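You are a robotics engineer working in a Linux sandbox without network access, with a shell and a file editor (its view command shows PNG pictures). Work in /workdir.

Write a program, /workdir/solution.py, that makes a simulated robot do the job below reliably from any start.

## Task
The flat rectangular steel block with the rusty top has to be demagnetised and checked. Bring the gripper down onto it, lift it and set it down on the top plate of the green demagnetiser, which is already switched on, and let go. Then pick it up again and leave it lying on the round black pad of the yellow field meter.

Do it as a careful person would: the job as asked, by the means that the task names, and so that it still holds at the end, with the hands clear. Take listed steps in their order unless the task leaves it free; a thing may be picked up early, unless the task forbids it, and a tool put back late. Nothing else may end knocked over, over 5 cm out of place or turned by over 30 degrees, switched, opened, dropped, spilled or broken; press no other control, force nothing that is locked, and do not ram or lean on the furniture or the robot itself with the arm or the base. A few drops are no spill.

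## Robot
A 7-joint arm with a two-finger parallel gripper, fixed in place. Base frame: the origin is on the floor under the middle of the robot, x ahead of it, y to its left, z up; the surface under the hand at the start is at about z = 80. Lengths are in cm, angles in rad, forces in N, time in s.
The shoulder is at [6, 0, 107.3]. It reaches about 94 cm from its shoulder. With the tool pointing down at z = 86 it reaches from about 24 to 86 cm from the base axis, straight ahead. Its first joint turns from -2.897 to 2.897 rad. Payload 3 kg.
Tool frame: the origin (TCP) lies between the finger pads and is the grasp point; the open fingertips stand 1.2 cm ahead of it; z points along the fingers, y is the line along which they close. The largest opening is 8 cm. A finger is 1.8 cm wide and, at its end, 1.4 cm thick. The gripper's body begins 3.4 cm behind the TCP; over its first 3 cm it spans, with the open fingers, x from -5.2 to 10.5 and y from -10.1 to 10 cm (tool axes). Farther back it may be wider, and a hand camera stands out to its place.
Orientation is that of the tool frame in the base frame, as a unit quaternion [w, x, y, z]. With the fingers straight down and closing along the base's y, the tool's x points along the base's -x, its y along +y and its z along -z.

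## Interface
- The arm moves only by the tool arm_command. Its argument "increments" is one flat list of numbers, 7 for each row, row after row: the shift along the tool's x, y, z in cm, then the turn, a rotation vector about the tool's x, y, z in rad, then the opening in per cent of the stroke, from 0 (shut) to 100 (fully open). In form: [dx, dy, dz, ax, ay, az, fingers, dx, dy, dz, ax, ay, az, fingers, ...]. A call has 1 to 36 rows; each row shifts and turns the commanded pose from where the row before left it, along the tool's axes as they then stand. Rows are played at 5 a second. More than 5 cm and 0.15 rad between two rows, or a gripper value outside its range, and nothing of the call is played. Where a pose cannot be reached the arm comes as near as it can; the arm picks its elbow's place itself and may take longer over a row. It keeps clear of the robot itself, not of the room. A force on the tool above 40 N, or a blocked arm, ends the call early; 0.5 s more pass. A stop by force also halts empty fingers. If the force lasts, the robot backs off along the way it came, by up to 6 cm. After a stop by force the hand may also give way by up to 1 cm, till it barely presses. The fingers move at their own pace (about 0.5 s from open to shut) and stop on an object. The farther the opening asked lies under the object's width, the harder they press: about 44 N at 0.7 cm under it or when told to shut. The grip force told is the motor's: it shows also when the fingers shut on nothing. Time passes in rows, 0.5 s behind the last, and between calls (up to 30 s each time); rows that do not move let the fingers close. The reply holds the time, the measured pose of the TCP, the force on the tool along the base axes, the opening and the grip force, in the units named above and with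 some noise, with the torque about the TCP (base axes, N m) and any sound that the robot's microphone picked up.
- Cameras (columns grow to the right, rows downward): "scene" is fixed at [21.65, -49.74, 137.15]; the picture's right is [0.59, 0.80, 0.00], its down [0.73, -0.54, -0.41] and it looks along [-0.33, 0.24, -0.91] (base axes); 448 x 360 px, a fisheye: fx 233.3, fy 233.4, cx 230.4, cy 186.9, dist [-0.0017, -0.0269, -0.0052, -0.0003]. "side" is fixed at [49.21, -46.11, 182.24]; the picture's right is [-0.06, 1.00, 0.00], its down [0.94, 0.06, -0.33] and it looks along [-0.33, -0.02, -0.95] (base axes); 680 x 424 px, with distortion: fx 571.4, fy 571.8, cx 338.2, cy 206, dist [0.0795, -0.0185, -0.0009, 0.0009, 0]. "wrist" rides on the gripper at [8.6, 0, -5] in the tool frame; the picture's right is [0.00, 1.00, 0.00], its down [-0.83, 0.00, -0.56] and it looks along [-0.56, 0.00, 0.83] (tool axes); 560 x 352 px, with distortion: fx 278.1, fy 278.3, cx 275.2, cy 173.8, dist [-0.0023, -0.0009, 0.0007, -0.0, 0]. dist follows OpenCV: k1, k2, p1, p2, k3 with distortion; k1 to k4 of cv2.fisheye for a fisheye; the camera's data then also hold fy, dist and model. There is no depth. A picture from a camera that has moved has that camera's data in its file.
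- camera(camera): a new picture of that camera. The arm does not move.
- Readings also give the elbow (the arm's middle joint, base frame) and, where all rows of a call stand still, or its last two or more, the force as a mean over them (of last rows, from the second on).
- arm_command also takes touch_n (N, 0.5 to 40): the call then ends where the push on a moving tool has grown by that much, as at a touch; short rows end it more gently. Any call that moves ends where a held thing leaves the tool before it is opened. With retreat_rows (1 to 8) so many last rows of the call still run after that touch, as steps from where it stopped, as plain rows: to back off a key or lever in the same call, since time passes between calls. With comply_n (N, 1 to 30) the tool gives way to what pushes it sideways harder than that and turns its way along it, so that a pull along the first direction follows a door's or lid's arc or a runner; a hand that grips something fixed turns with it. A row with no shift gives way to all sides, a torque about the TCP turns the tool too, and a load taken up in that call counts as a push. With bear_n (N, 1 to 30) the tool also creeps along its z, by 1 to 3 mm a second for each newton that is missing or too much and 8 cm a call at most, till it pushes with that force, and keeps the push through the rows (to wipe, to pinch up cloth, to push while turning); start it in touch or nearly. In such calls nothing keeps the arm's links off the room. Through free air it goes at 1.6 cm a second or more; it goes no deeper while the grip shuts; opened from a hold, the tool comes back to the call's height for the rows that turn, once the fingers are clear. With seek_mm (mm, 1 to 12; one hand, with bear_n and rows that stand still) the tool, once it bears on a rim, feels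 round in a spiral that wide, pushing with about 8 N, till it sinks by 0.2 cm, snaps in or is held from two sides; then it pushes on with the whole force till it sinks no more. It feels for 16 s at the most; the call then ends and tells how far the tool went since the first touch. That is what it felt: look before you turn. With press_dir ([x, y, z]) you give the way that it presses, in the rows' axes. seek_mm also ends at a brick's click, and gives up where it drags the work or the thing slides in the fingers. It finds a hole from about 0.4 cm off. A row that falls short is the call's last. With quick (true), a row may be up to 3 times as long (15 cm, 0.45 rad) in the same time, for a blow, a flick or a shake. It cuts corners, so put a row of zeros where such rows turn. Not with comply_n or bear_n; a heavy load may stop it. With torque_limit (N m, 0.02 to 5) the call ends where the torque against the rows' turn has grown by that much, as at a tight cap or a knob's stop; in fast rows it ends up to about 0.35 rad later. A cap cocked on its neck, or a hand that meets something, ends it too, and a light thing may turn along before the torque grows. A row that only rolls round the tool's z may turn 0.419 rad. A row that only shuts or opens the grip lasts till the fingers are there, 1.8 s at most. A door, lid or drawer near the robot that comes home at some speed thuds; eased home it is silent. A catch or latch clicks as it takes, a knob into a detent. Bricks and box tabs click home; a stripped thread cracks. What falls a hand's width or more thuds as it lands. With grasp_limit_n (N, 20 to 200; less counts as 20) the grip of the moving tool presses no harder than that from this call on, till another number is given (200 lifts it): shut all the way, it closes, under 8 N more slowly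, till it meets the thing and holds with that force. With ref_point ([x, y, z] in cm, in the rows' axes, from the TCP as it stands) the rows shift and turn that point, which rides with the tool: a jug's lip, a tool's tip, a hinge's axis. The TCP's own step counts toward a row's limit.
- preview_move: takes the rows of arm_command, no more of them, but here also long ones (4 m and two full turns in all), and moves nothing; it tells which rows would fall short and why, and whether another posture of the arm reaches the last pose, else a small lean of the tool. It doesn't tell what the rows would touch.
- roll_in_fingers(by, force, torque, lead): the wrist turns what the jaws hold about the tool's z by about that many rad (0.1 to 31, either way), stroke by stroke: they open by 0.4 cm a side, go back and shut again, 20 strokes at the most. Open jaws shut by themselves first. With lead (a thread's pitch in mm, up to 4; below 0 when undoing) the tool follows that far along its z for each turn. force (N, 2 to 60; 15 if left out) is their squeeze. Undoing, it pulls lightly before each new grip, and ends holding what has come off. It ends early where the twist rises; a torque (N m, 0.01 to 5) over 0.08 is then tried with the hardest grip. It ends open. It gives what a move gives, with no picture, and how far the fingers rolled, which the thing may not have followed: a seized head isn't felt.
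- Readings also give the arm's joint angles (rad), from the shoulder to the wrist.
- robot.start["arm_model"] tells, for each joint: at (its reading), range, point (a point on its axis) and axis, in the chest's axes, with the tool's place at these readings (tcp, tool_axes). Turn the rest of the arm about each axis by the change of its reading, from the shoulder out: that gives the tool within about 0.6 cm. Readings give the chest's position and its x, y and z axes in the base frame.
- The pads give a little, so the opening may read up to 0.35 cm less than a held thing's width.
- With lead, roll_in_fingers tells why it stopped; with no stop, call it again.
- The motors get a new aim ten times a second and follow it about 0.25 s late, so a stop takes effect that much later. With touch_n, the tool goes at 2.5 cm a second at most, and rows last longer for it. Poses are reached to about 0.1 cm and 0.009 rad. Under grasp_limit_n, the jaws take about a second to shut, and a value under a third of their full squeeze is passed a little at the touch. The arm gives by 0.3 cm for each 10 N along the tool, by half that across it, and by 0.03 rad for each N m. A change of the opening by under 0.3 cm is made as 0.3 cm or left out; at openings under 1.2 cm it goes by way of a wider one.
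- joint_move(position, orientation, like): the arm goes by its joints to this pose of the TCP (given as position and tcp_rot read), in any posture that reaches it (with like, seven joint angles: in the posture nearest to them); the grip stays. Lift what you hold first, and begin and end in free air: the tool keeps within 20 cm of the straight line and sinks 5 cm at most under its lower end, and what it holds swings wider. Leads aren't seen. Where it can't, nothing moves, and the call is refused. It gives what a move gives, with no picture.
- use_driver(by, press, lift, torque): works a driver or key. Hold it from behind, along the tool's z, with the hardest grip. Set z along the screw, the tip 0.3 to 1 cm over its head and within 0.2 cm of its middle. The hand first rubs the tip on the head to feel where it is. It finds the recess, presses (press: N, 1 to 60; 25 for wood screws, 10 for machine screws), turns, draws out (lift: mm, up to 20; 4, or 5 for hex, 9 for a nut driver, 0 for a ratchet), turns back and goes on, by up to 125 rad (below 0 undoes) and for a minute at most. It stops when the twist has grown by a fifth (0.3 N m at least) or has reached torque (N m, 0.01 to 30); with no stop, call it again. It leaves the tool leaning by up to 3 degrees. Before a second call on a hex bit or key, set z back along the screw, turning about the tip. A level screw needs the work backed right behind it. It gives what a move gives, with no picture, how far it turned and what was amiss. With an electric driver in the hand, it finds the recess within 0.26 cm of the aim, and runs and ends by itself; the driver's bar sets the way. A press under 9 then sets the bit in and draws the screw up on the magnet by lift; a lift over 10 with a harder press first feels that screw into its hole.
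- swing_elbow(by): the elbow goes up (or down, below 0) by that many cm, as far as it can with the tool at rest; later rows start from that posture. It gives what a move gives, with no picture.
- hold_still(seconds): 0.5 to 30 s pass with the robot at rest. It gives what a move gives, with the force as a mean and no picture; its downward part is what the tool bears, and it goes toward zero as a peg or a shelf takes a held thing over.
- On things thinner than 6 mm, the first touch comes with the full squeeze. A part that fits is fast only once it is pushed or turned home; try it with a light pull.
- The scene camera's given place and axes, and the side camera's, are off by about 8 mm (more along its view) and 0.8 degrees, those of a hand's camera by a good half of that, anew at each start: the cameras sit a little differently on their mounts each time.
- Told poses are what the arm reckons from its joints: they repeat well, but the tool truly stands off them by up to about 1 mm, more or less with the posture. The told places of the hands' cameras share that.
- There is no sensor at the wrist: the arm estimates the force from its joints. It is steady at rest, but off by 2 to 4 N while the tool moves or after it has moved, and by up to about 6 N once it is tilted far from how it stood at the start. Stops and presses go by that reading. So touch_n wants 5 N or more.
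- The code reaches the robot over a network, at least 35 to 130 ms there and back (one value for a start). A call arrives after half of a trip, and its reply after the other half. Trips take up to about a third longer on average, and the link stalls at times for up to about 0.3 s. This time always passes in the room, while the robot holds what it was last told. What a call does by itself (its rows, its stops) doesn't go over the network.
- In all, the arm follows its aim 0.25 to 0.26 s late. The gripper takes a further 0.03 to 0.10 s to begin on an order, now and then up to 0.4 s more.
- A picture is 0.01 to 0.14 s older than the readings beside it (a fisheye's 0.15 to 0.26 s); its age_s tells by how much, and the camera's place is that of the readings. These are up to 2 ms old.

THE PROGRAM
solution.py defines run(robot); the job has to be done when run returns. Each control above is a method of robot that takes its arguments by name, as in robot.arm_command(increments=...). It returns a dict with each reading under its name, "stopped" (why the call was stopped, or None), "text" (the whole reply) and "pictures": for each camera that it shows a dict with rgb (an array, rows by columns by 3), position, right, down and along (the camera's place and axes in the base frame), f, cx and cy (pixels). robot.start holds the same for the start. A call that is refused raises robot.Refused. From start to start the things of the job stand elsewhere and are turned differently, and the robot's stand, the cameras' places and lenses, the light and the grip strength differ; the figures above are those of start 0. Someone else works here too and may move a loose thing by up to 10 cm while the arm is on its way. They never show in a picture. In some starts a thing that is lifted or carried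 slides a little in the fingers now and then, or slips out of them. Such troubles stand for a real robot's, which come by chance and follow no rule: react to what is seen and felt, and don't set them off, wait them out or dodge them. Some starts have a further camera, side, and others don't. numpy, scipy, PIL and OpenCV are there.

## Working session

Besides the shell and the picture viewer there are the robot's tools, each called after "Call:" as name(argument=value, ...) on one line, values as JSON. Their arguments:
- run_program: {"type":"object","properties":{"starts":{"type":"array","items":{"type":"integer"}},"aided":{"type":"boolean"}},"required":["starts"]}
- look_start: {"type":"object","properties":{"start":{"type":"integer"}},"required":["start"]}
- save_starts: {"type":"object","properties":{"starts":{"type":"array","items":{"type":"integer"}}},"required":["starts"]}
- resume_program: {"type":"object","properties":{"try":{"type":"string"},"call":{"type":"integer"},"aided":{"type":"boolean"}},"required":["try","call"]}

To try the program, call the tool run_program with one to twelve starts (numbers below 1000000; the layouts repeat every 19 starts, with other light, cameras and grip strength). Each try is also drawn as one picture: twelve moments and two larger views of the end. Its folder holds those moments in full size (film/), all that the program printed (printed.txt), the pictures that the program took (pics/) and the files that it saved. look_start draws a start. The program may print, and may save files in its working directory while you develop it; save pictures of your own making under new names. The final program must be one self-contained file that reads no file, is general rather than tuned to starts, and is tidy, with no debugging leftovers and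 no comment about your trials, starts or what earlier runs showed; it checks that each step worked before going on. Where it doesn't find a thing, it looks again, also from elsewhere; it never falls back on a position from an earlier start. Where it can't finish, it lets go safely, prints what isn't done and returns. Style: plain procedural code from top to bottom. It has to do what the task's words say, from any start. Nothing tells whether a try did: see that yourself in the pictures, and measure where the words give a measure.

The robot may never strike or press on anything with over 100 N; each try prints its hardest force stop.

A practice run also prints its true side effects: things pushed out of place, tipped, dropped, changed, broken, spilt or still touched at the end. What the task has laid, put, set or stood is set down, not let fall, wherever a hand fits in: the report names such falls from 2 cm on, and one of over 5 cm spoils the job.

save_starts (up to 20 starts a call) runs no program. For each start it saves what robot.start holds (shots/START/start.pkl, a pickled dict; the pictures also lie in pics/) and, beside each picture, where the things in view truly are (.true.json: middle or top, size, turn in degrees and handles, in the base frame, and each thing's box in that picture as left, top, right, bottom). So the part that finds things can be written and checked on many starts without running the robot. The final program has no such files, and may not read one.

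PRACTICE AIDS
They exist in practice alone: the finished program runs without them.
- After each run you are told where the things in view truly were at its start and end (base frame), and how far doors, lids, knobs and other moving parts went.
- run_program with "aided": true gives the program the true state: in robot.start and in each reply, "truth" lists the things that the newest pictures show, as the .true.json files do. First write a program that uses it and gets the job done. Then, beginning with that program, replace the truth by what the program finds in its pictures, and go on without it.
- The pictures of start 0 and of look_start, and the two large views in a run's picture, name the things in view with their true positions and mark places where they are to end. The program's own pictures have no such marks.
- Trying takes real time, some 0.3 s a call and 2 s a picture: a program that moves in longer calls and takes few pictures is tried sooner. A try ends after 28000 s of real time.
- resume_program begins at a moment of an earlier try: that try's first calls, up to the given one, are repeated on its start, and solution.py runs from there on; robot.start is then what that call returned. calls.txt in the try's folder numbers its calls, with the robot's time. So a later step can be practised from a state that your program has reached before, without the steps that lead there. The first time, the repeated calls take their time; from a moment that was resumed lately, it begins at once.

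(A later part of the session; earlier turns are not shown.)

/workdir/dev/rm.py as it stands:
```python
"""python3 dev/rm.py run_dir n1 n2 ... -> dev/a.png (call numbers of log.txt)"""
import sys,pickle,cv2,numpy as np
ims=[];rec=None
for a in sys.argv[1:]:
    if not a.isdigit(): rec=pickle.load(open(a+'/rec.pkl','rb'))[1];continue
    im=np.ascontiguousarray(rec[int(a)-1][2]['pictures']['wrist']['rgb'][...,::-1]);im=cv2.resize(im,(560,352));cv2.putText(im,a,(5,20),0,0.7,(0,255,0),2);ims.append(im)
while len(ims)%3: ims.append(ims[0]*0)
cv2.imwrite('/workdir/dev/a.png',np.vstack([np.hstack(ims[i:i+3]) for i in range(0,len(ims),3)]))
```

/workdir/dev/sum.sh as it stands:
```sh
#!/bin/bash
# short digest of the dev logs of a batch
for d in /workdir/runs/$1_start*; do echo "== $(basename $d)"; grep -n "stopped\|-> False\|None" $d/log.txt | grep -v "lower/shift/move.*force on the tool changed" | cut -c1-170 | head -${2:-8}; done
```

Call:
run_program(starts=[115,116,117,118,119,121,122,123])

```text
start 115: the program ran to its end; ended at 127 s after 73 calls; force stops 0; side effects: none; picture: runs/008_start115/film.png
truly, at the start (base frame, cm): flat steel block middle [34.1, 32.8, 81.7], turned -115.0 degrees; demagnetiser plate top [82.5, -2.0, 88.5], turned -90.0 degrees; field meter pad top [34.7, -5.0, 84.2], turned -90.0 degrees; flanged stub middle [46.2, 44.0, 82.2], turned -90.0 degrees; tare key middle [55.0, 25.8, 85.0], slid to -0.0 (shut 0.0, open 0.2)
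truly, at the end (base frame, cm): flat steel block middle [34.6, -4.9, 85.9], turned -90.0 degrees; demagnetiser plate top [82.5, -2.0, 88.5], turned -90.0 degrees; field meter pad top [34.7, -5.0, 84.2], turned -90.0 degrees; field meter on key middle [28.6, -8.8, 84.1], slid to -0.0 (shut 0.0, open 0.2); field meter middle [33.7, -5.0, 82.1], turned -90.0 degrees; steel bush middle [46.2, -3.5, 83.0], turned -84.0 degrees; steel bush middle [49.7, 4.5, 82.5], turned -92.0 degrees; steel bush middle [46.2, 12.5, 82.0], turned -100.0 degrees; wire brush middle [58.7, -5.0, 82.0], turned -88.0 degrees; gauge zero button middle [48.1, -40.2, 109.3], slid to -0.0 (shut 0.0, open 0.4); grease tin middle [58.7, 14.5, 81.7], turned -90.0 degrees; gauge probe middle [51.5, -42.0, 105.5], slid to 0.0 (shut 0.0, open 10.5); gauge on button middle [48.1, -43.8, 109.3], slid to -0.0 (shut 0.0, open 0.4); tare key middle [55.0, 25.8, 85.0], slid to -0.0 (shut 0.0, open 0.2); height gauge middle [54.0, -42.0, 104.7], turned -90.0 degrees; demagnetiser switch middle [73.9, -9.4, 84.4], turned to 22.0 degrees (shut -22.0, open 22.0)
truly, parts that move: tare key slides from 0 (shut) to 2 (open) mm: -0 at the start, -0 to -0 on the way, -0 at the end; field meter on key slides from 0 (shut) to 2 (open) mm: -0 at the start, -0 to -0 on the way, -0 at the end; gauge zero button slides from 0 (shut) to 4 (open) mm: -0 at the start, -0 to -0 on the way, -0 at the end; demagnetiser switch turns from -22 (shut) to 22 (open) degrees: 22 at the start, 22 to 22 on the way, 22 at the end; gauge probe slides from 0 (shut) to 105 (open) mm: 0 at the start, 0 to 0 on the way, 0 at the end; gauge on button slides from 0 (shut) to 4 (open) mm: -0 at the start, -0 to -0 on the way, -0 at the end;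 gauge lever turns from 0 (shut) to 70 (open) degrees: 0 at the start, 0 to 0 on the way, 0 at the end
Done: set the block on the demagnetiser and let go
Done: leave the block on the field meter's pad

start 116: the program ran to its end; ended at 93 s after 53 calls; force stops 0; side effects: none; picture: runs/008_start116/film.png
truly, at the start (base frame, cm): flat steel block middle [53.6, 18.4, 81.7], turned -29.0 degrees; demagnetiser plate top [77.5, -7.0, 88.5], turned -90.0 degrees; field meter pad top [44.0, -10.0, 84.2], turned -90.0 degrees; gauge zero button middle [43.1, -45.2, 109.3], slid to -0.0 (shut 0.0, open 0.4); gauge probe middle [46.5, -47.0, 105.5], slid to 0.0 (shut 0.0, open 10.5); gauge on button middle [43.1, -48.8, 109.3], slid to -0.0 (shut 0.0, open 0.4); height gauge middle [49.0, -47.0, 104.7], turned -90.0 degrees; gauge lever middle [41.0, -52.4, 115.7], turned to 0.0 degrees (shut 0.0, open 70.0); field meter on key middle [37.9, -13.8, 84.1], slid to -0.0 (shut 0.0, open 0.2); field meter middle [43.0, -10.0, 82.1], turned -90.0 degrees; steel bush middle [55.5, -8.5, 83.0], turned -84.0 degrees; bench light switch middle [70.9, -31.0, 129.0], turned to -22.0 degrees (shut -22.0, open 22.0); demagnetiser switch middle [68.9, -14.4, 84.4], turned to 22.0 degrees (shut -22.0, open 22.0); wire brush middle [68.0, -10.0, 82.0], turned -88.0 degrees; steel bush middle [59.0, -0.5, 82.5], turned -92.0 degrees; spray bottle trigger middle [79.4, -40.4, 108.5], turned to -0.0 degrees (shut 0.0, open 20.0)
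truly, at the end (base frame, cm): flat steel block middle [44.1, -9.9, 85.9], turned 91.0 degrees; demagnetiser plate top [77.5, -7.0, 88.5], turned -90.0 degrees; field meter pad top [44.0, -10.0, 84.2], turned -90.0 degrees; field meter on key middle [37.9, -13.8, 84.1], slid to -0.0 (shut 0.0, open 0.2); field meter middle [43.1, -10.0, 82.1], turned -90.0 degrees; steel bush middle [55.5, -8.5, 83.0], turned -84.0 degrees; steel bush middle [59.0, -0.5, 82.5], turned -92.0 degrees; steel bush middle [55.5, 7.5, 82.0], turned -100.0 degrees; demagnetiser switch middle [68.9, -14.4, 84.4], turned to 22.0 degrees (shut -22.0, open 22.0); wire brush middle [68.0, -10.0, 82.0], turned -88.0 degrees; gauge zero button middle [43.1, -45.2, 109.3], slid to -0.0 (shut 0.0, open 0.4); gauge probe middle [46.5, -47.0, 105.5], slid to 0.0 (shut 0.0, open 10.5); grease tin middle [68.0, 9.5, 81.7], turned -90.0 degrees; height gauge middle [49.0, -47.0, 104.7], turned -90.0 degrees; gauge on button middle [43.1, -48.8, 109.3], slid to -0.0 (shut 0.0, open 0.4); tare key middle [64.1, 20.6, 85.0], slid to -0.0 (shut 0.0, open 0.2)
truly, parts that move: gauge zero button slides from 0 (shut) to 4 (open) mm: -0 at the start, -0 to -0 on the way, -0 at the end; gauge probe slides from 0 (shut) to 105 (open) mm: 0 at the start, 0 to 0 on the way, 0 at the end; gauge on button slides from 0 (shut) to 4 (open) mm: -0 at the start, -0 to -0 on the way, -0 at the end; gauge lever turns from 0 (shut) to 70 (open) degrees: 0 at the start, 0 to 0 on the way, 0 at the end; field meter on key slides from 0 (shut) to 2 (open) mm: -0 at the start, -0 to -0 on the way, -0 at the end; bench light switch turns from -22 (shut) to 22 (open) degrees: -22 at the start, -22 to -22 on the way, -22 at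 the end; demagnetiser switch turns from -22 (shut) to 22 (open) degrees: 22 at the start, 22 to 22 on the way, 22 at the end; spray bottle trigger turns from 0 (shut) to 20 (open) degrees: -0 at the start, -0 to -0 on the way, -0 at the end
Done: set the block on the demagnetiser and let go
Done: leave the block on the field meter's pad

start 117: the program ran to its end; ended at 100 s after 53 calls; force stops 0; side effects: none; picture: runs/008_start117/film.png
truly, at the start (base frame, cm): flat steel block middle [48.8, 50.7, 81.7], turned -18.0 degrees; demagnetiser plate top [87.5, -2.0, 88.5], turned -90.0 degrees; field meter pad top [50.0, 8.0, 84.2], turned -90.0 degrees; steel bush middle [61.5, 25.5, 82.0], turned -100.0 degrees; field meter middle [49.0, 8.0, 82.1], turned -90.0 degrees; field meter on key middle [43.9, 4.2, 84.1], slid to -0.0 (shut 0.0, open 0.2); steel bush middle [65.0, 17.5, 82.5], turned -92.0 degrees; tare key middle [70.3, 38.8, 85.0], slid to -0.0 (shut 0.0, open 0.2); steel bush middle [61.5, 9.5, 83.0], turned -84.0 degrees; flanged stub middle [61.5, 57.0, 82.2], turned -90.0 degrees
truly, at the end (base frame, cm): flat steel block middle [50.1, 7.9, 85.9], turned 90.0 degrees; demagnetiser plate top [87.5, -2.0, 88.5], turned -90.0 degrees; field meter pad top [50.0, 8.0, 84.2], turned -90.0 degrees; field meter on key middle [43.9, 4.2, 84.1], slid to -0.0 (shut 0.0, open 0.2); field meter middle [49.0, 8.0, 82.1], turned -90.0 degrees; steel bush middle [61.5, 9.5, 83.0], turned -84.0 degrees; steel bush middle [65.0, 17.5, 82.5], turned -92.0 degrees; steel bush middle [61.5, 25.5, 82.0], turned -100.0 degrees; wire brush middle [74.0, 8.0, 82.0], turned -88.0 degrees; grease tin middle [74.0, 27.5, 81.7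], turned -90.0 degrees; demagnetiser switch middle [78.9, -9.4, 84.4], turned to 22.0 degrees (shut -22.0, open 22.0); tare key middle [70.3, 38.8, 85.0], slid to -0.0 (shut 0.0, open 0.2)
truly, parts that move: field meter on key slides from 0 (shut) to 2 (open) mm: -0 at the start, -0 to -0 on the way, -0 at the end; tare key slides from 0 (shut) to 2 (open) mm: -0 at the start, -0 to -0 on the way, -0 at the end; demagnetiser switch turns from -22 (shut) to 22 (open) degrees: 22 at the start, 22 to 22 on the way, 22 at the end
Done: set the block on the demagnetiser and let go
Done: leave the block on the field meter's pad

start 118: the program ran to its end; ended at 139 s after 78 calls; force stops 0; side effects: none; picture: runs/008_start118/film.png
truly, at the start (base frame, cm): flat steel block middle [49.5, 7.9, 81.7], turned 171.0 degrees; demagnetiser plate top [87.5, -7.0, 88.5], turned -90.0 degrees; field meter pad top [50.0, -18.1, 84.2], turned -90.0 degrees; steel bush middle [61.5, -0.6, 82.0], turned -100.0 degrees; field meter middle [49.0, -18.1, 82.1], turned -90.0 degrees; tare key middle [70.3, 12.7, 85.0], slid to -0.0 (shut 0.0, open 0.2); field meter on key middle [43.9, -21.9, 84.1], slid to -0.0 (shut 0.0, open 0.2); steel bush middle [65.0, -8.6, 82.5], turned -92.0 degrees; flanged stub middle [61.5, 30.9, 82.2], turned -90.0 degrees; steel bush middle [61.5, -16.6, 83.0], turned -84.0 degrees; grease tin middle [74.0, 1.4, 81.7], turned -90.0 degrees
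truly, at the end (base frame, cm): flat steel block middle [50.1, -18.1, 85.9], turned -90.0 degrees; demagnetiser plate top [87.5, -7.0, 88.5], turned -90.0 degrees; field meter pad top [50.0, -18.1, 84.2], turned -90.0 degrees; field meter on key middle [43.9, -21.9, 84.1], slid to -0.0 (shut 0.0, open 0.2); field meter middle [49.0, -18.1, 82.1], turned -90.0 degrees; steel bush middle [61.5, -16.6, 83.0], turned -84.0 degrees; steel bush middle [65.0, -8.6, 82.5], turned -92.0 degrees; steel bush middle [61.5, -0.6, 82.0], turned -100.0 degrees; height gauge middle [59.0, -47.0, 104.7], turned -90.0 degrees; wire brush middle [74.0, -18.1, 82.0], turned -88.0 degrees; demagnetiser switch middle [78.9, -14.4, 84.4], turned to 22.0 degrees (shut -22.0, open 22.0); gauge lever middle [51.0, -52.4, 115.7], turned to 0.0 degrees (shut 0.0, open 70.0); grease tin middle [74.0, 1.4, 81.7], turned -90.0 degrees; tare key middle [70.3, 12.7, 85.0], slid to -0.0 (shut 0.0, open 0.2)
truly, parts that move: tare key slides from 0 (shut) to 2 (open) mm: -0 at the start, -0 to -0 on the way, -0 at the end; field meter on key slides from 0 (shut) to 2 (open) mm: -0 at the start, -0 to -0 on the way, -0 at the end; demagnetiser switch turns from -22 (shut) to 22 (open) degrees: 22 at the start, 22 to 22 on the way, 22 at the end; gauge lever turns from 0 (shut) to 70 (open) degrees: 0 at the start, 0 to 0 on the way, 0 at the end; spray bottle trigger turns from 0 (shut) to 20 (open) degrees: -0 at the start, -0 to -0 on the way, -0 at the end; top drawer slides from 0 (shut) to 400 (open) mm: 0 at the start, 0 to 0 on the way, 0 at the end
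Done: set the block on the demagnetiser and let go
Done: leave the block on the field meter's pad

start 119: the program ran to its end; ended at 118 s after 70 calls; force stops 0; side effects: none; picture: runs/008_start119/film.png
truly, at the start (base frame, cm): flat steel block middle [28.6, 32.6, 81.7], turned -108.0 degrees; demagnetiser plate top [77.5, -2.0, 88.5], turned -90.0 degrees; field meter pad top [40.0, -12.8, 84.2], turned -90.0 degrees; tare key middle [60.3, 18.0, 85.0], slid to -0.0 (shut 0.0, open 0.2); flanged stub middle [51.5, 36.2, 82.2], turned -90.0 degrees; steel bush middle [51.5, 4.7, 82.0], turned -100.0 degrees; parts scale middle [73.3, 25.2, 83.4], turned -90.0 degrees; grease tin middle [64.0, 6.7, 81.7], turned -90.0 degrees; steel bush middle [55.0, -3.3, 82.5], turned -92.0 degrees; parts bin middle [79.5, 30.0, 138.5], turned -90.0 degrees
truly, at the end (base frame, cm): flat steel block middle [40.1, -12.9, 85.9], turned -89.0 degrees; demagnetiser plate top [77.5, -2.0, 88.5], turned -90.0 degrees; field meter pad top [40.1, -12.8, 84.2], turned -90.0 degrees; field meter on key middle [33.9, -16.6, 84.1], slid to -0.0 (shut 0.0, open 0.2); field meter middle [39.1, -12.8, 82.1], turned -90.0 degrees; steel bush middle [51.5, -11.3, 83.0], turned -84.0 degrees; gauge zero button middle [43.1, -40.2, 109.3], slid to -0.0 (shut 0.0, open 0.4); steel bush middle [55.0, -3.3, 82.5], turned -92.0 degrees; gauge probe middle [46.5, -42.0, 105.5], slid to 0.0 (shut 0.0, open 10.5); steel bush middle [51.5, 4.7, 82.0], turned -100.0 degrees; gauge on button middle [43.1, -43.8, 109.3], slid to -0.0 (shut 0.0, open 0.4); height gauge middle [49.0, -42.0, 104.7], turned -90.0 degrees; wire brush middle [64.0, -12.8, 82.0],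 turned -88.0 degrees; demagnetiser switch middle [68.9, -9.4, 84.4], turned to 22.0 degrees (shut -22.0, open 22.0); gauge lever middle [41.0, -47.4, 115.7], turned to 0.0 degrees (shut 0.0, open 70.0); grease tin middle [64.0, 6.7, 81.7], turned -90.0 degrees
truly, parts that move: tare key slides from 0 (shut) to 2 (open) mm: -0 at the start, -0 to -0 on the way, -0 at the end; field meter on key slides from 0 (shut) to 2 (open) mm: -0 at the start, -0 to -0 on the way, -0 at the end; demagnetiser switch turns from -22 (shut) to 22 (open) degrees: 22 at the start, 22 to 22 on the way, 22 at the end; gauge zero button slides from 0 (shut) to 4 (open) mm: -0 at the start, -0 to -0 on the way, -0 at the end; gauge probe slides from 0 (shut) to 105 (open) mm: 0 at the start, 0 to 0 on the way, 0 at the end; gauge on button slides from 0 (shut) to 4 (open) mm: -0 at the start, -0 to -0 on the way, -0 at the end; gauge lever turns from 0 (shut) to 70 (open) degrees: 0 at the start, 0 to 0 on the way, 0 at the end; bench light switch turns from -22 (shut) to 22 (open) degrees: -22 at the start, -22 to -22 on the way, -22 at the end
Done: set the block on the demagnetiser and let go
Done: leave the block on the field meter's pad

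start 121: the program ran to its end; ended at 103 s after 57 calls; force stops 0; side effects: none; picture: runs/008_start121/film.png
truly, at the start (base frame, cm): flat steel block middle [39.2, 14.2, 81.7], turned -155.0 degrees; demagnetiser plate top [77.5, -7.0, 88.5], turned -90.0 degrees; field meter pad top [43.2, -10.0, 84.2], turned -90.0 degrees; flanged stub middle [54.7, 39.0, 82.2], turned -90.0 degrees; tare key middle [63.5, 20.8, 85.0], slid to -0.0 (shut 0.0, open 0.2); steel bush middle [54.7, 7.5, 82.0], turned -100.0 degrees; grease tin middle [67.2, 9.5, 81.7], turned -90.0 degrees
truly, at the end (base frame, cm): flat steel block middle [43.2, -10.0, 85.9], turned -90.0 degrees; demagnetiser plate top [77.5, -7.0, 88.5], turned -90.0 degrees; field meter pad top [43.2, -10.0, 84.2], turned -90.0 degrees; field meter on key middle [37.1, -13.8, 84.1], slid to -0.0 (shut 0.0, open 0.2); field meter middle [42.3, -10.0, 82.1], turned -90.0 degrees; steel bush middle [54.7, -8.5, 83.0], turned -84.0 degrees; steel bush middle [58.2, -0.5, 82.5], turned -92.0 degrees; steel bush middle [54.7, 7.5, 82.0], turned -100.0 degrees; wire brush middle [67.2, -10.0, 82.0], turned -88.0 degrees; demagnetiser switch middle [68.9, -14.4, 84.4], turned to 22.0 degrees (shut -22.0, open 22.0); grease tin middle [67.2, 9.5, 81.7], turned -90.0 degrees; height gauge middle [49.0, -47.0, 104.7], turned -90.0 degrees; tare key middle [63.5, 20.8, 85.0], slid to -0.0 (shut 0.0, open 0.2)
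truly, parts that move: tare key slides from 0 (shut) to 2 (open) mm: -0 at the start, -0 to -0 on the way, -0 at the end; field meter on key slides from 0 (shut) to 2 (open) mm: -0 at the start, -0 to -0 on the way, -0 at the end; demagnetiser switch turns from -22 (shut) to 22 (open) degrees: 22 at the start, 22 to 22 on the way, 22 at the end
Done: set the block on the demagnetiser and let go
Done: leave the block on the field meter's pad

start 122: the program ran to its end; ended at 102 s after 55 calls; force stops 0; side effects: none; picture: runs/008_start122/film.png
truly, at the start (base frame, cm): flat steel block middle [51.1, 33.0, 81.7], turned 2.0 degrees; demagnetiser plate top [87.5, -7.0, 88.5], turned -90.0 degrees; field meter pad top [50.0, -6.9, 84.2], turned -90.0 degrees; steel bush middle [61.5, 10.6, 82.0], turned -100.0 degrees; field meter on key middle [43.9, -10.7, 84.1], slid to -0.0 (shut 0.0, open 0.2); field meter middle [49.0, -6.9, 82.1], turned -90.0 degrees
truly, at the end (base frame, cm): flat steel block middle [50.1, -6.9, 85.9], turned 90.0 degrees; demagnetiser plate top [87.5, -7.0, 88.5], turned -90.0 degrees; field meter pad top [50.0, -6.9, 84.2], turned -90.0 degrees; field meter on key middle [43.9, -10.7, 84.1], slid to -0.0 (shut 0.0, open 0.2); field meter middle [49.1, -6.9, 82.1], turned -90.0 degrees; steel bush middle [61.5, -5.4, 83.0], turned -84.0 degrees; steel bush middle [65.0, 2.6, 82.5], turned -92.0 degrees; steel bush middle [61.5, 10.6, 82.0], turned -100.0 degrees; wire brush middle [74.0, -6.9, 82.0], turned -88.0 degrees; demagnetiser switch middle [78.9, -14.4, 84.4], turned to 22.0 degrees (shut -22.0, open 22.0); grease tin middle [74.0, 12.6, 81.7], turned -90.0 degrees; tare key middle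 [70.3, 23.9, 85.0], slid to -0.0 (shut 0.0, open 0.2); height gauge middle [59.0, -47.0, 104.7], turned -90.0 degrees
truly, parts that move: field meter on key slides from 0 (shut) to 2 (open) mm: -0 at the start, -0 to -0 on the way, -0 at the end; tare key slides from 0 (shut) to 2 (open) mm: -0 at the start, -0 to -0 on the way, -0 at the end; demagnetiser switch turns from -22 (shut) to 22 (open) degrees: 22 at the start, 22 to 22 on the way, 22 at the end; spray bottle trigger turns from 0 (shut) to 20 (open) degrees: -0 at the start, -0 to -0 on the way, -0 at the end
Done: set the block on the demagnetiser and let go
Done: leave the block on the field meter's pad

start 123: the program ran to its end; ended at 101 s after 59 calls; force stops 0; side effects: none; picture: runs/008_start123/film.png
truly, at the start (base frame, cm): flat steel block middle [36.9, 38.3, 81.7], turned 69.0 degrees; demagnetiser plate top [82.5, -7.0, 88.5], turned -90.0 degrees; field meter pad top [45.0, -3.5, 84.2], turned -90.0 degrees; flanged stub middle [56.5, 45.5, 82.2], turned -90.0 degrees; tare key middle [65.3, 27.3, 85.0], slid to -0.0 (shut 0.0, open 0.2); steel bush middle [56.5, 14.0, 82.0], turned -100.0 degrees
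truly, at the end (base frame, cm): flat steel block middle [45.0, -3.5, 85.9], turned 89.0 degrees; demagnetiser plate top [82.5, -7.0, 88.5], turned -90.0 degrees; field meter pad top [45.0, -3.5, 84.2], turned -90.0 degrees; field meter on key middle [38.9, -7.3, 84.1], slid to -0.0 (shut 0.0, open 0.2); field meter middle [44.0, -3.5, 82.1], turned -90.0 degrees; steel bush middle [56.5, -2.0, 83.0], turned -84.0 degrees; steel bush middle [60.0, 6.0, 82.5], turned -92.0 degrees; steel bush middle [56.5, 14.0, 82.0], turned -100.0 degrees; wire brush middle [69.0, -3.5, 82.0], turned -88.0 degrees; demagnetiser switch middle [73.9, -14.4, 84.4], turned to 22.0 degrees (shut -22.0, open 22.0); grease tin middle [69.0, 16.0, 81.7], turned -90.0 degrees; tare key middle [65.3, 27.3, 85.0], slid to -0.0 (shut 0.0, open 0.2); gauge zero button middle [48.1, -45.2, 109.3], slid to -0.0 (shut 0.0, open 0.4); gauge probe middle [51.5, -47.0, 105.5], slid to 0.0 (shut 0.0, open 10.5)
truly, parts that move: tare key slides from 0 (shut) to 2 (open) mm: -0 at the start, -0 to -0 on the way, -0 at the end; field meter on key slides from 0 (shut) to 2 (open) mm: -0 at the start, -0 to -0 on the way, -0 at the end; demagnetiser switch turns from -22 (shut) to 22 (open) degrees: 22 at the start, 22 to 22 on the way, 22 at the end; gauge zero button slides from 0 (shut) to 4 (open) mm: -0 at the start, -0 to -0 on the way, -0 at the end; gauge probe slides from 0 (shut) to 105 (open) mm: 0 at the start, 0 to 0 on the way, 0 at the end; spray bottle trigger turns from 0 (shut) to 20 (open) degrees: -0 at the start, -0 to -0 on the way, -0 at the end; bench light switch turns from -22 (shut) to 22 (open) degrees: -22 at the start, -22 to -22 on the way, -22 at the end
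Done: set the block on the demagnetiser and let go
Done: leave the block on the field meter's pad
```

```bash
cd /workdir && dev/sum.sh 008; grep -h "block_in_hand ->" runs/008*/log.txt | cut -c24- | awk '{print}' | head -60 | cut -c1-120 | grep -v "up \[-\?0.0[0-2]\?," ; grep -h -B3 "carry_to_pad/look" runs/008*/log.txt | grep -c pic;  grep -h -A1 "carry_to_pad/look" runs/008*/log.txt | grep -o "cover.*\|None" | tr '\n' ' '
```

```text
== 008_start115
3:      find_pad -> None
6:      find_pad -> None
9:      find_pad -> None
12:      find_pad -> None
38:      find_block -> None
57:      pick_up -> False
== 008_start116
== 008_start117
== 008_start118
18:      find_plate -> None
50: 35 t61 pick_up/carry/move [46.36, 13.28, 92.07] F[-1.0, -0.0, 0.0] gap 0.00/21 stopped in row 9: the held thing left the tool; the commanded pose is  
53:      pick_up -> False
63: 44 t76 pick_up/carry/move [46.36, 13.61, 91.75] F[0.0, 0.0, 1.0] gap 0.00/20 stopped in row 9: the held thing left the tool; the commanded pose is  
66:      pick_up -> False
== 008_start119
3:      find_pad -> None
6:      find_pad -> None
24:      find_plate -> None
35:      find_block -> None
38:      find_block -> None
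41:      find_block -> None
== 008_start121
3:      find_pad -> None
6:      find_pad -> None
== 008_start122
26:      find_block -> None
== 008_start123
3:      find_pad -> None
6:      find_pad -> None
32:      find_block -> None
{'centre': [34.02, 32.68, 82.17], 'yaw': 1.13, 'score': 0.25, 'shown': 0.46} up [-0.03, -0.0, 1.0]
{'centre': [82.17, -2.09, 90.16], 'yaw': -0.01, 'score': 0.51, 'shown': 0.72} up [-0.03, -0.0, 1.0]
{'centre': [48.81, 50.66, 81.57], 'yaw': -0.32, 'score': 0.45, 'shown': 0.69} up [-0.05, 0.0, 1.0]
16
cover': 0.61} cover': 0.56} cover': 0.53} cover': 0.67} cover': 0.56} cover': 0.56} cover': 0.67} cover': 0.61} 
```

View /workdir/runs/008_start118/film.png

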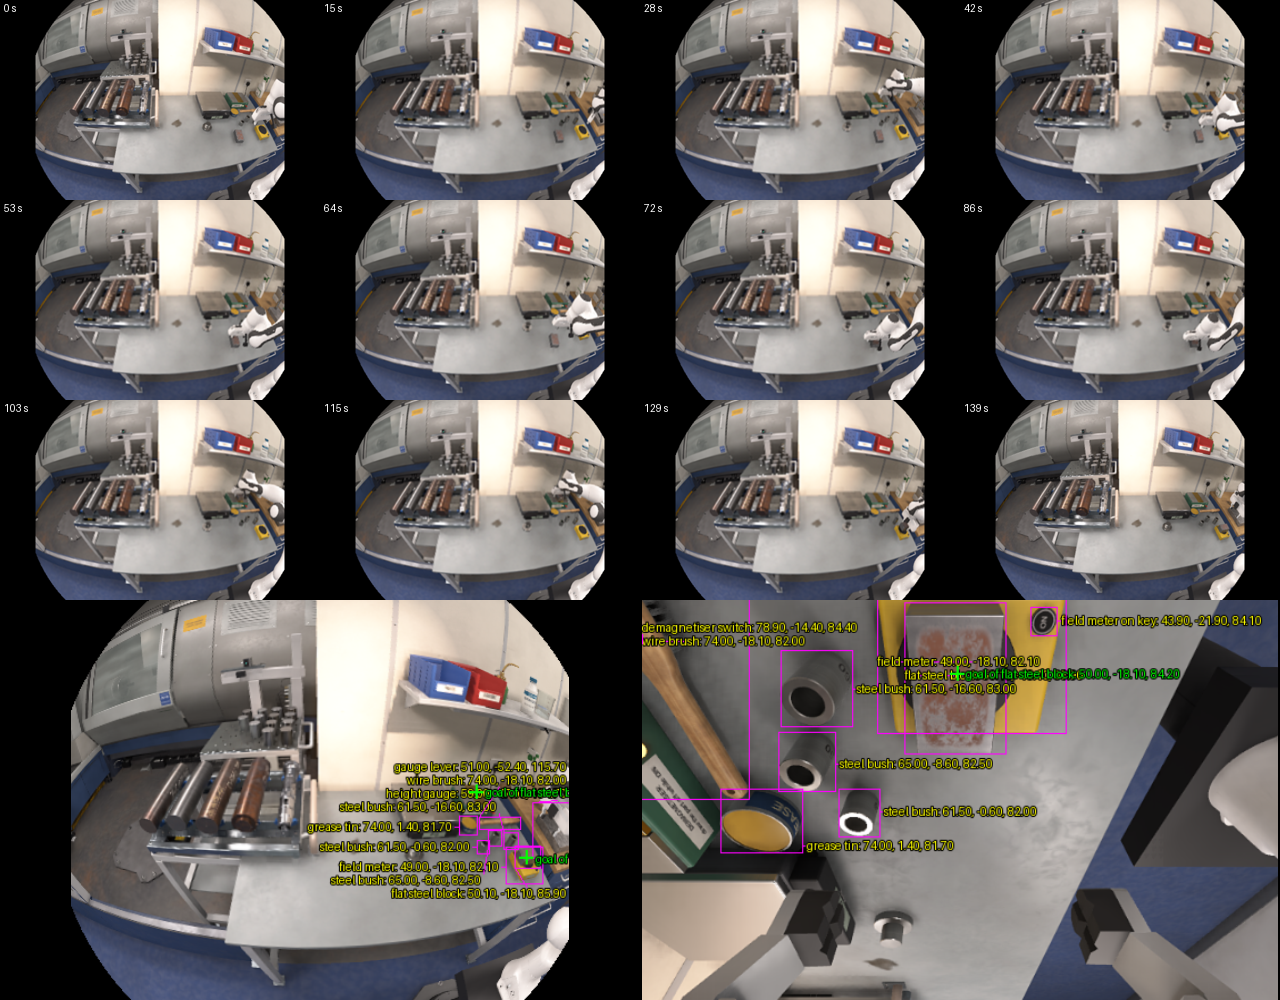

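```bash
cd /workdir && sed -n 1,70p runs/008_start115/log.txt | cut -c1-170; sed -n 20,45p runs/008_start119/log.txt | cut -c1-150;  python3 dev/rm.py runs/008_start115 2 4 6 $(grep -m1 "block_in_hand/look" runs/008_start115/log.txt | awk '{print $1}') $(grep "pick_up/block_in_hand/look" runs/008_start115/log.txt | sed -n 2p| awk '{print $1}') runs/008_start118 12
```

```text
  1 t3 survey_pad/search/travel/move [22.39, 27.4, 112.01] F[1.0, 2.0, 1.0] gap 7.99/0  
  2 pic survey_pad/search/look
      find_pad -> None
  3 t5 survey_pad/search/travel/move [7.35, 31.97, 112.02] F[1.0, 0.0, -0.0] gap 7.99/0  
  4 pic survey_pad/search/look
      find_pad -> None
  5 t8 survey_pad/search/travel/move [33.57, 16.11, 111.99] F[-1.0, 2.0, 1.0] gap 7.99/0  
  6 pic survey_pad/search/look
      find_pad -> None
  7 t13 survey_pad/search/travel/move [-8.24, 28.51, 111.93] F[0.0, 2.0, 1.0] gap 7.99/0  
  8 pic survey_pad/search/look
      find_pad -> None
  9 t18 survey_pad/search/travel/move [38.08, 1.17, 111.76] F[-0.0, 1.0, 1.0] gap 7.99/0  
 10 pic survey_pad/search/look
      find_pad -> {'centre': [34.84, -5.23, 84.2], 'cover': 0.78}
 11 t21 survey_pad/travel/shift/move [38.2, 1.21, 96.53] F[0.0, 1.0, 2.0] gap 7.99/0  
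 12 t22 survey_pad/travel/move [34.83, -5.18, 96.53] F[1.0, 2.0, -0.0] gap 7.99/0  
 13 pic survey_pad/look
      find_pad -> {'centre': [34.96, -5.36, 84.2], 'cover': 1.0}
 14 t25 survey_pad/travel/move [34.93, -5.42, 96.46] F[-1.0, 2.0, 0.0] gap 7.99/0  
 15 pic survey_pad/look
      find_pad -> {'centre': [34.53, -5.4, 84.2], 'cover': 1.0}
 16 t29 survey_pad/travel/move [34.56, -5.41, 96.51] F[-0.0, 1.0, 1.0] gap 7.99/0  
 17 pic survey_pad/look
      find_pad -> {'centre': [35.19, -4.98, 84.2], 'cover': 1.0}
      survey_pad -> {'centre': [34.68, -4.96, 84.2]}
 18 t32 survey_plate/search/travel/move [37.55, -5.45, 96.54] F[-1.0, 2.0, 2.0] gap 7.99/0  
 19 t34 survey_plate/search/travel/move [37.43, -5.41, 111.98] F[-0.0, 0.0, 0.0] gap 7.99/0  
 20 pic survey_plate/search/look
      find_plate -> {'centre': [82.11, -2.41, 88.5], 'yaw': -0.02}
 21 t36 survey_plate/travel/shift/move [37.53, -5.37, 96.49] F[-1.0, 1.0, 1.0] gap 7.99/0  
 22 t40 survey_plate/travel/move [73.14, -2.23, 96.42] F[-0.0, -0.0, 1.0] gap 7.99/0  
 23 pic survey_plate/look
      find_plate -> {'centre': [82.25, -1.99, 88.5], 'yaw': -0.0}
 24 t43 search/travel/move [37.47, -5.43, 96.43] F[0.0, 1.0, -0.0] gap 7.99/0  
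 25 t45 search/travel/move [37.57, -5.42, 112.06] F[0.0, -1.0, -1.0] gap 7.99/0  
 26 pic search/look
      find_block -> None
 27 t48 search/travel/move [36.35, 10.38, 111.96] F[-1.0, 0.0, 0.0] gap 7.99/0  
 28 pic search/look
      find_block -> {'centre': [34.25, 32.99, 81.75], 'yaw': 1.14, 'score': 0.78, 'shown': 1.0} up [0.0, 0.0, 1.0]
 29 pic pick_up/hover_over_block/spot_block/look
      find_block -> {'centre': [34.25, 32.97, 81.75], 'yaw': 1.14, 'score': 0.78, 'shown': 1.0} up [0.0, 0.0, 1.0]
 30 t52 hover_over_block/travel/shift/move [36.42, 10.36, 96.47] F[0.0, 1.0, 2.0] gap 7.99/0  
 31 t54 pick_up/hover_over_block/travel/move [34.24, 32.97, 96.38] F[-0.0, -2.0, -0.0] gap 7.99/0  
 32 pic pick_up/hover_over_block/spot_block/look
      find_block -> {'centre': [34.14, 32.86, 81.75], 'yaw': 1.13, 'score': 0.73, 'shown': 0.84} up [0.0, 0.0, 1.0]
 33 t57 pick_up/hover_over_block/move [34.16, 32.91, 88.78] F[0.0, 2.0, 2.0] gap 7.99/0  
 34 pic pick_up/hover_over_block/spot_block/look
      find_block -> {'centre': [34.09, 32.81, 81.75], 'yaw': 1.13, 'score': 0.74, 'shown': 0.92} up [0.0, 0.0, 1.0]
 35 t61 pick_up/move [34.13, 32.78, 82.07] F[-1.0, 0.0, 1.0] gap 7.99/0  
 36 t63 pick_up/set_fingers [34.12, 32.79, 82.08] F[-1.0, 0.0, 2.0] gap 0.00/20  
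 37 pic pick_up/block_in_hand/look
      block_in_hand -> {'centre': [34.02, 32.68, 82.17], 'yaw': 1.13, 'score': 0.25, 'shown': 0.46} up [-0.03, -0.0, 1.0]
 38 t65 pick_up/release/set_fingers [34.12, 32.79, 82.08] F[-1.0, 0.0, 1.0] gap 7.99/0  
 39 t67 pick_up/rise/shift/move [34.1, 32.79, 96.48] F[0.0, -2.0, -1.0] gap 7.99/0  
      pick_up -> False
 40 pic pick_up/hover_over_block/spot_block/look
      find_block -> {'centre': [31.41, 41.57, 81.75], 'yaw': 1.27, 'score': 0.77, 'shown': 1.0} up [0.0, 0.0, 1.0]
 41 t70 pick_up/hover_over_block/travel/move [31.43, 41.56, 96.48] F[-0.0, 0.0, -0.0] gap 7.99/0  
 42 pic pick_up/hover_over_block/spot_block/look
      find_block -> {'centre': [31.31, 41.59, 81.75], 'yaw': 1.28, 'score': 0.74, 'shown': 0.92} up [0.0, 0.0, 1.0]
 43 t72 pick_up/hover_over_block/move [31.29, 41.61, 88.76] F[-1.0, -1.0, 1.0] gap 7.99/0  
 44 pic pick_up/hover_over_block/spot_block/look
      find_block -> {'centre': [31.35, 41.59, 81.75], 'yaw': 1.26, 'score': 0.77, 'shown': 1.0} up [0.0, 0.0, 1.0]
 45 t76 pick_up/move [31.41, 41.55, 81.98] F[-0.0, 0.0, 1.0] gap 7.99/0  
 46 t78 pick_up/set_fingers [31.38, 41.55, 81.99] F[-0.0, 0.0, 1.0] gap 6.01/29  
 47 pic pick_up/block_in_hand/look
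      block_in_hand -> {'centre': [31.43, 41.55, 81.76], 'yaw': 1.26, 'score': 0.5, 'shown': 0.72} up [0.01, -0.0, 1.0]
 48 t80 pick_up/carry/move [31.47, 41.52, 93.53] F[-1.0, 1.0, -16.0] gap 6.01/28  
      survey_pad -> {'centre': [39.99, -12.83, 84.2]}
 14 t22 survey_plate/search/travel/move [35.92, -11.24, 96.52] F[-0.0, 1.0, 2.0] gap 8.01/0  
 15 t25 survey_plate/search/travel/move [35.98, -11.4, 112.01] F[0.0, -1.0, 1.0] gap 8.01/0  
 16 pic survey_plate/search/look
      find_plate -> None
 17 t27 survey_plate/search/travel/move [37.62, 4.5, 111.97] F[-2.0, -0.0, 1.0] gap 8.01/0  
 18 pic survey_plate/search/look
      find_plate -> {'centre': [76.6, -1.99, 88.5], 'yaw': -0.01}
 19 t29 survey_plate/travel/shift/move [37.63, 4.52, 96.48] F[-1.0, 1.0, 1.0] gap 8.01/0  
 20 t32 survey_plate/travel/move [67.58, -1.84, 96.46] F[-1.0, 1.0, 1.0] gap 8.01/0  
 21 pic survey_plate/look
      find_plate -> {'centre': [77.13, -1.97, 88.5], 'yaw': 0.01}
 22 t36 search/travel/move [35.94, -11.21, 96.39] F[-0.0, 0.0, -0.0] gap 8.01/0  
 23 t38 search/travel/move [35.97, -11.4, 111.98] F[-2.0, 1.0, 0.0] gap 8.01/0  
 24 pic search/look
      find_block -> None
 25 t40 search/travel/move [37.78, 4.44, 111.97] F[-1.0, 2.0, 1.0] gap 8.01/0  
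 26 pic search/look
      find_block -> None
 27 t45 search/travel/move [26.71, -24.25, 111.88] F[0.0, 1.0, 1.0] gap 8.01/0  
 28 pic search/look
      find_block -> None
 29 t49 search/travel/move [31.66, 19.07, 111.99] F[0.0, 0.0, 0.0] gap 8.01/0  
 30 pic search/look
      find_block -> {'centre': [28.63, 32.42, 81.75], 'yaw': 1.25, 'score': 0.8, 'shown': 1.0} up [0.0, 0.0, 1.0]
 31 pic pick_up/hover_over_block/spot_block/look
```

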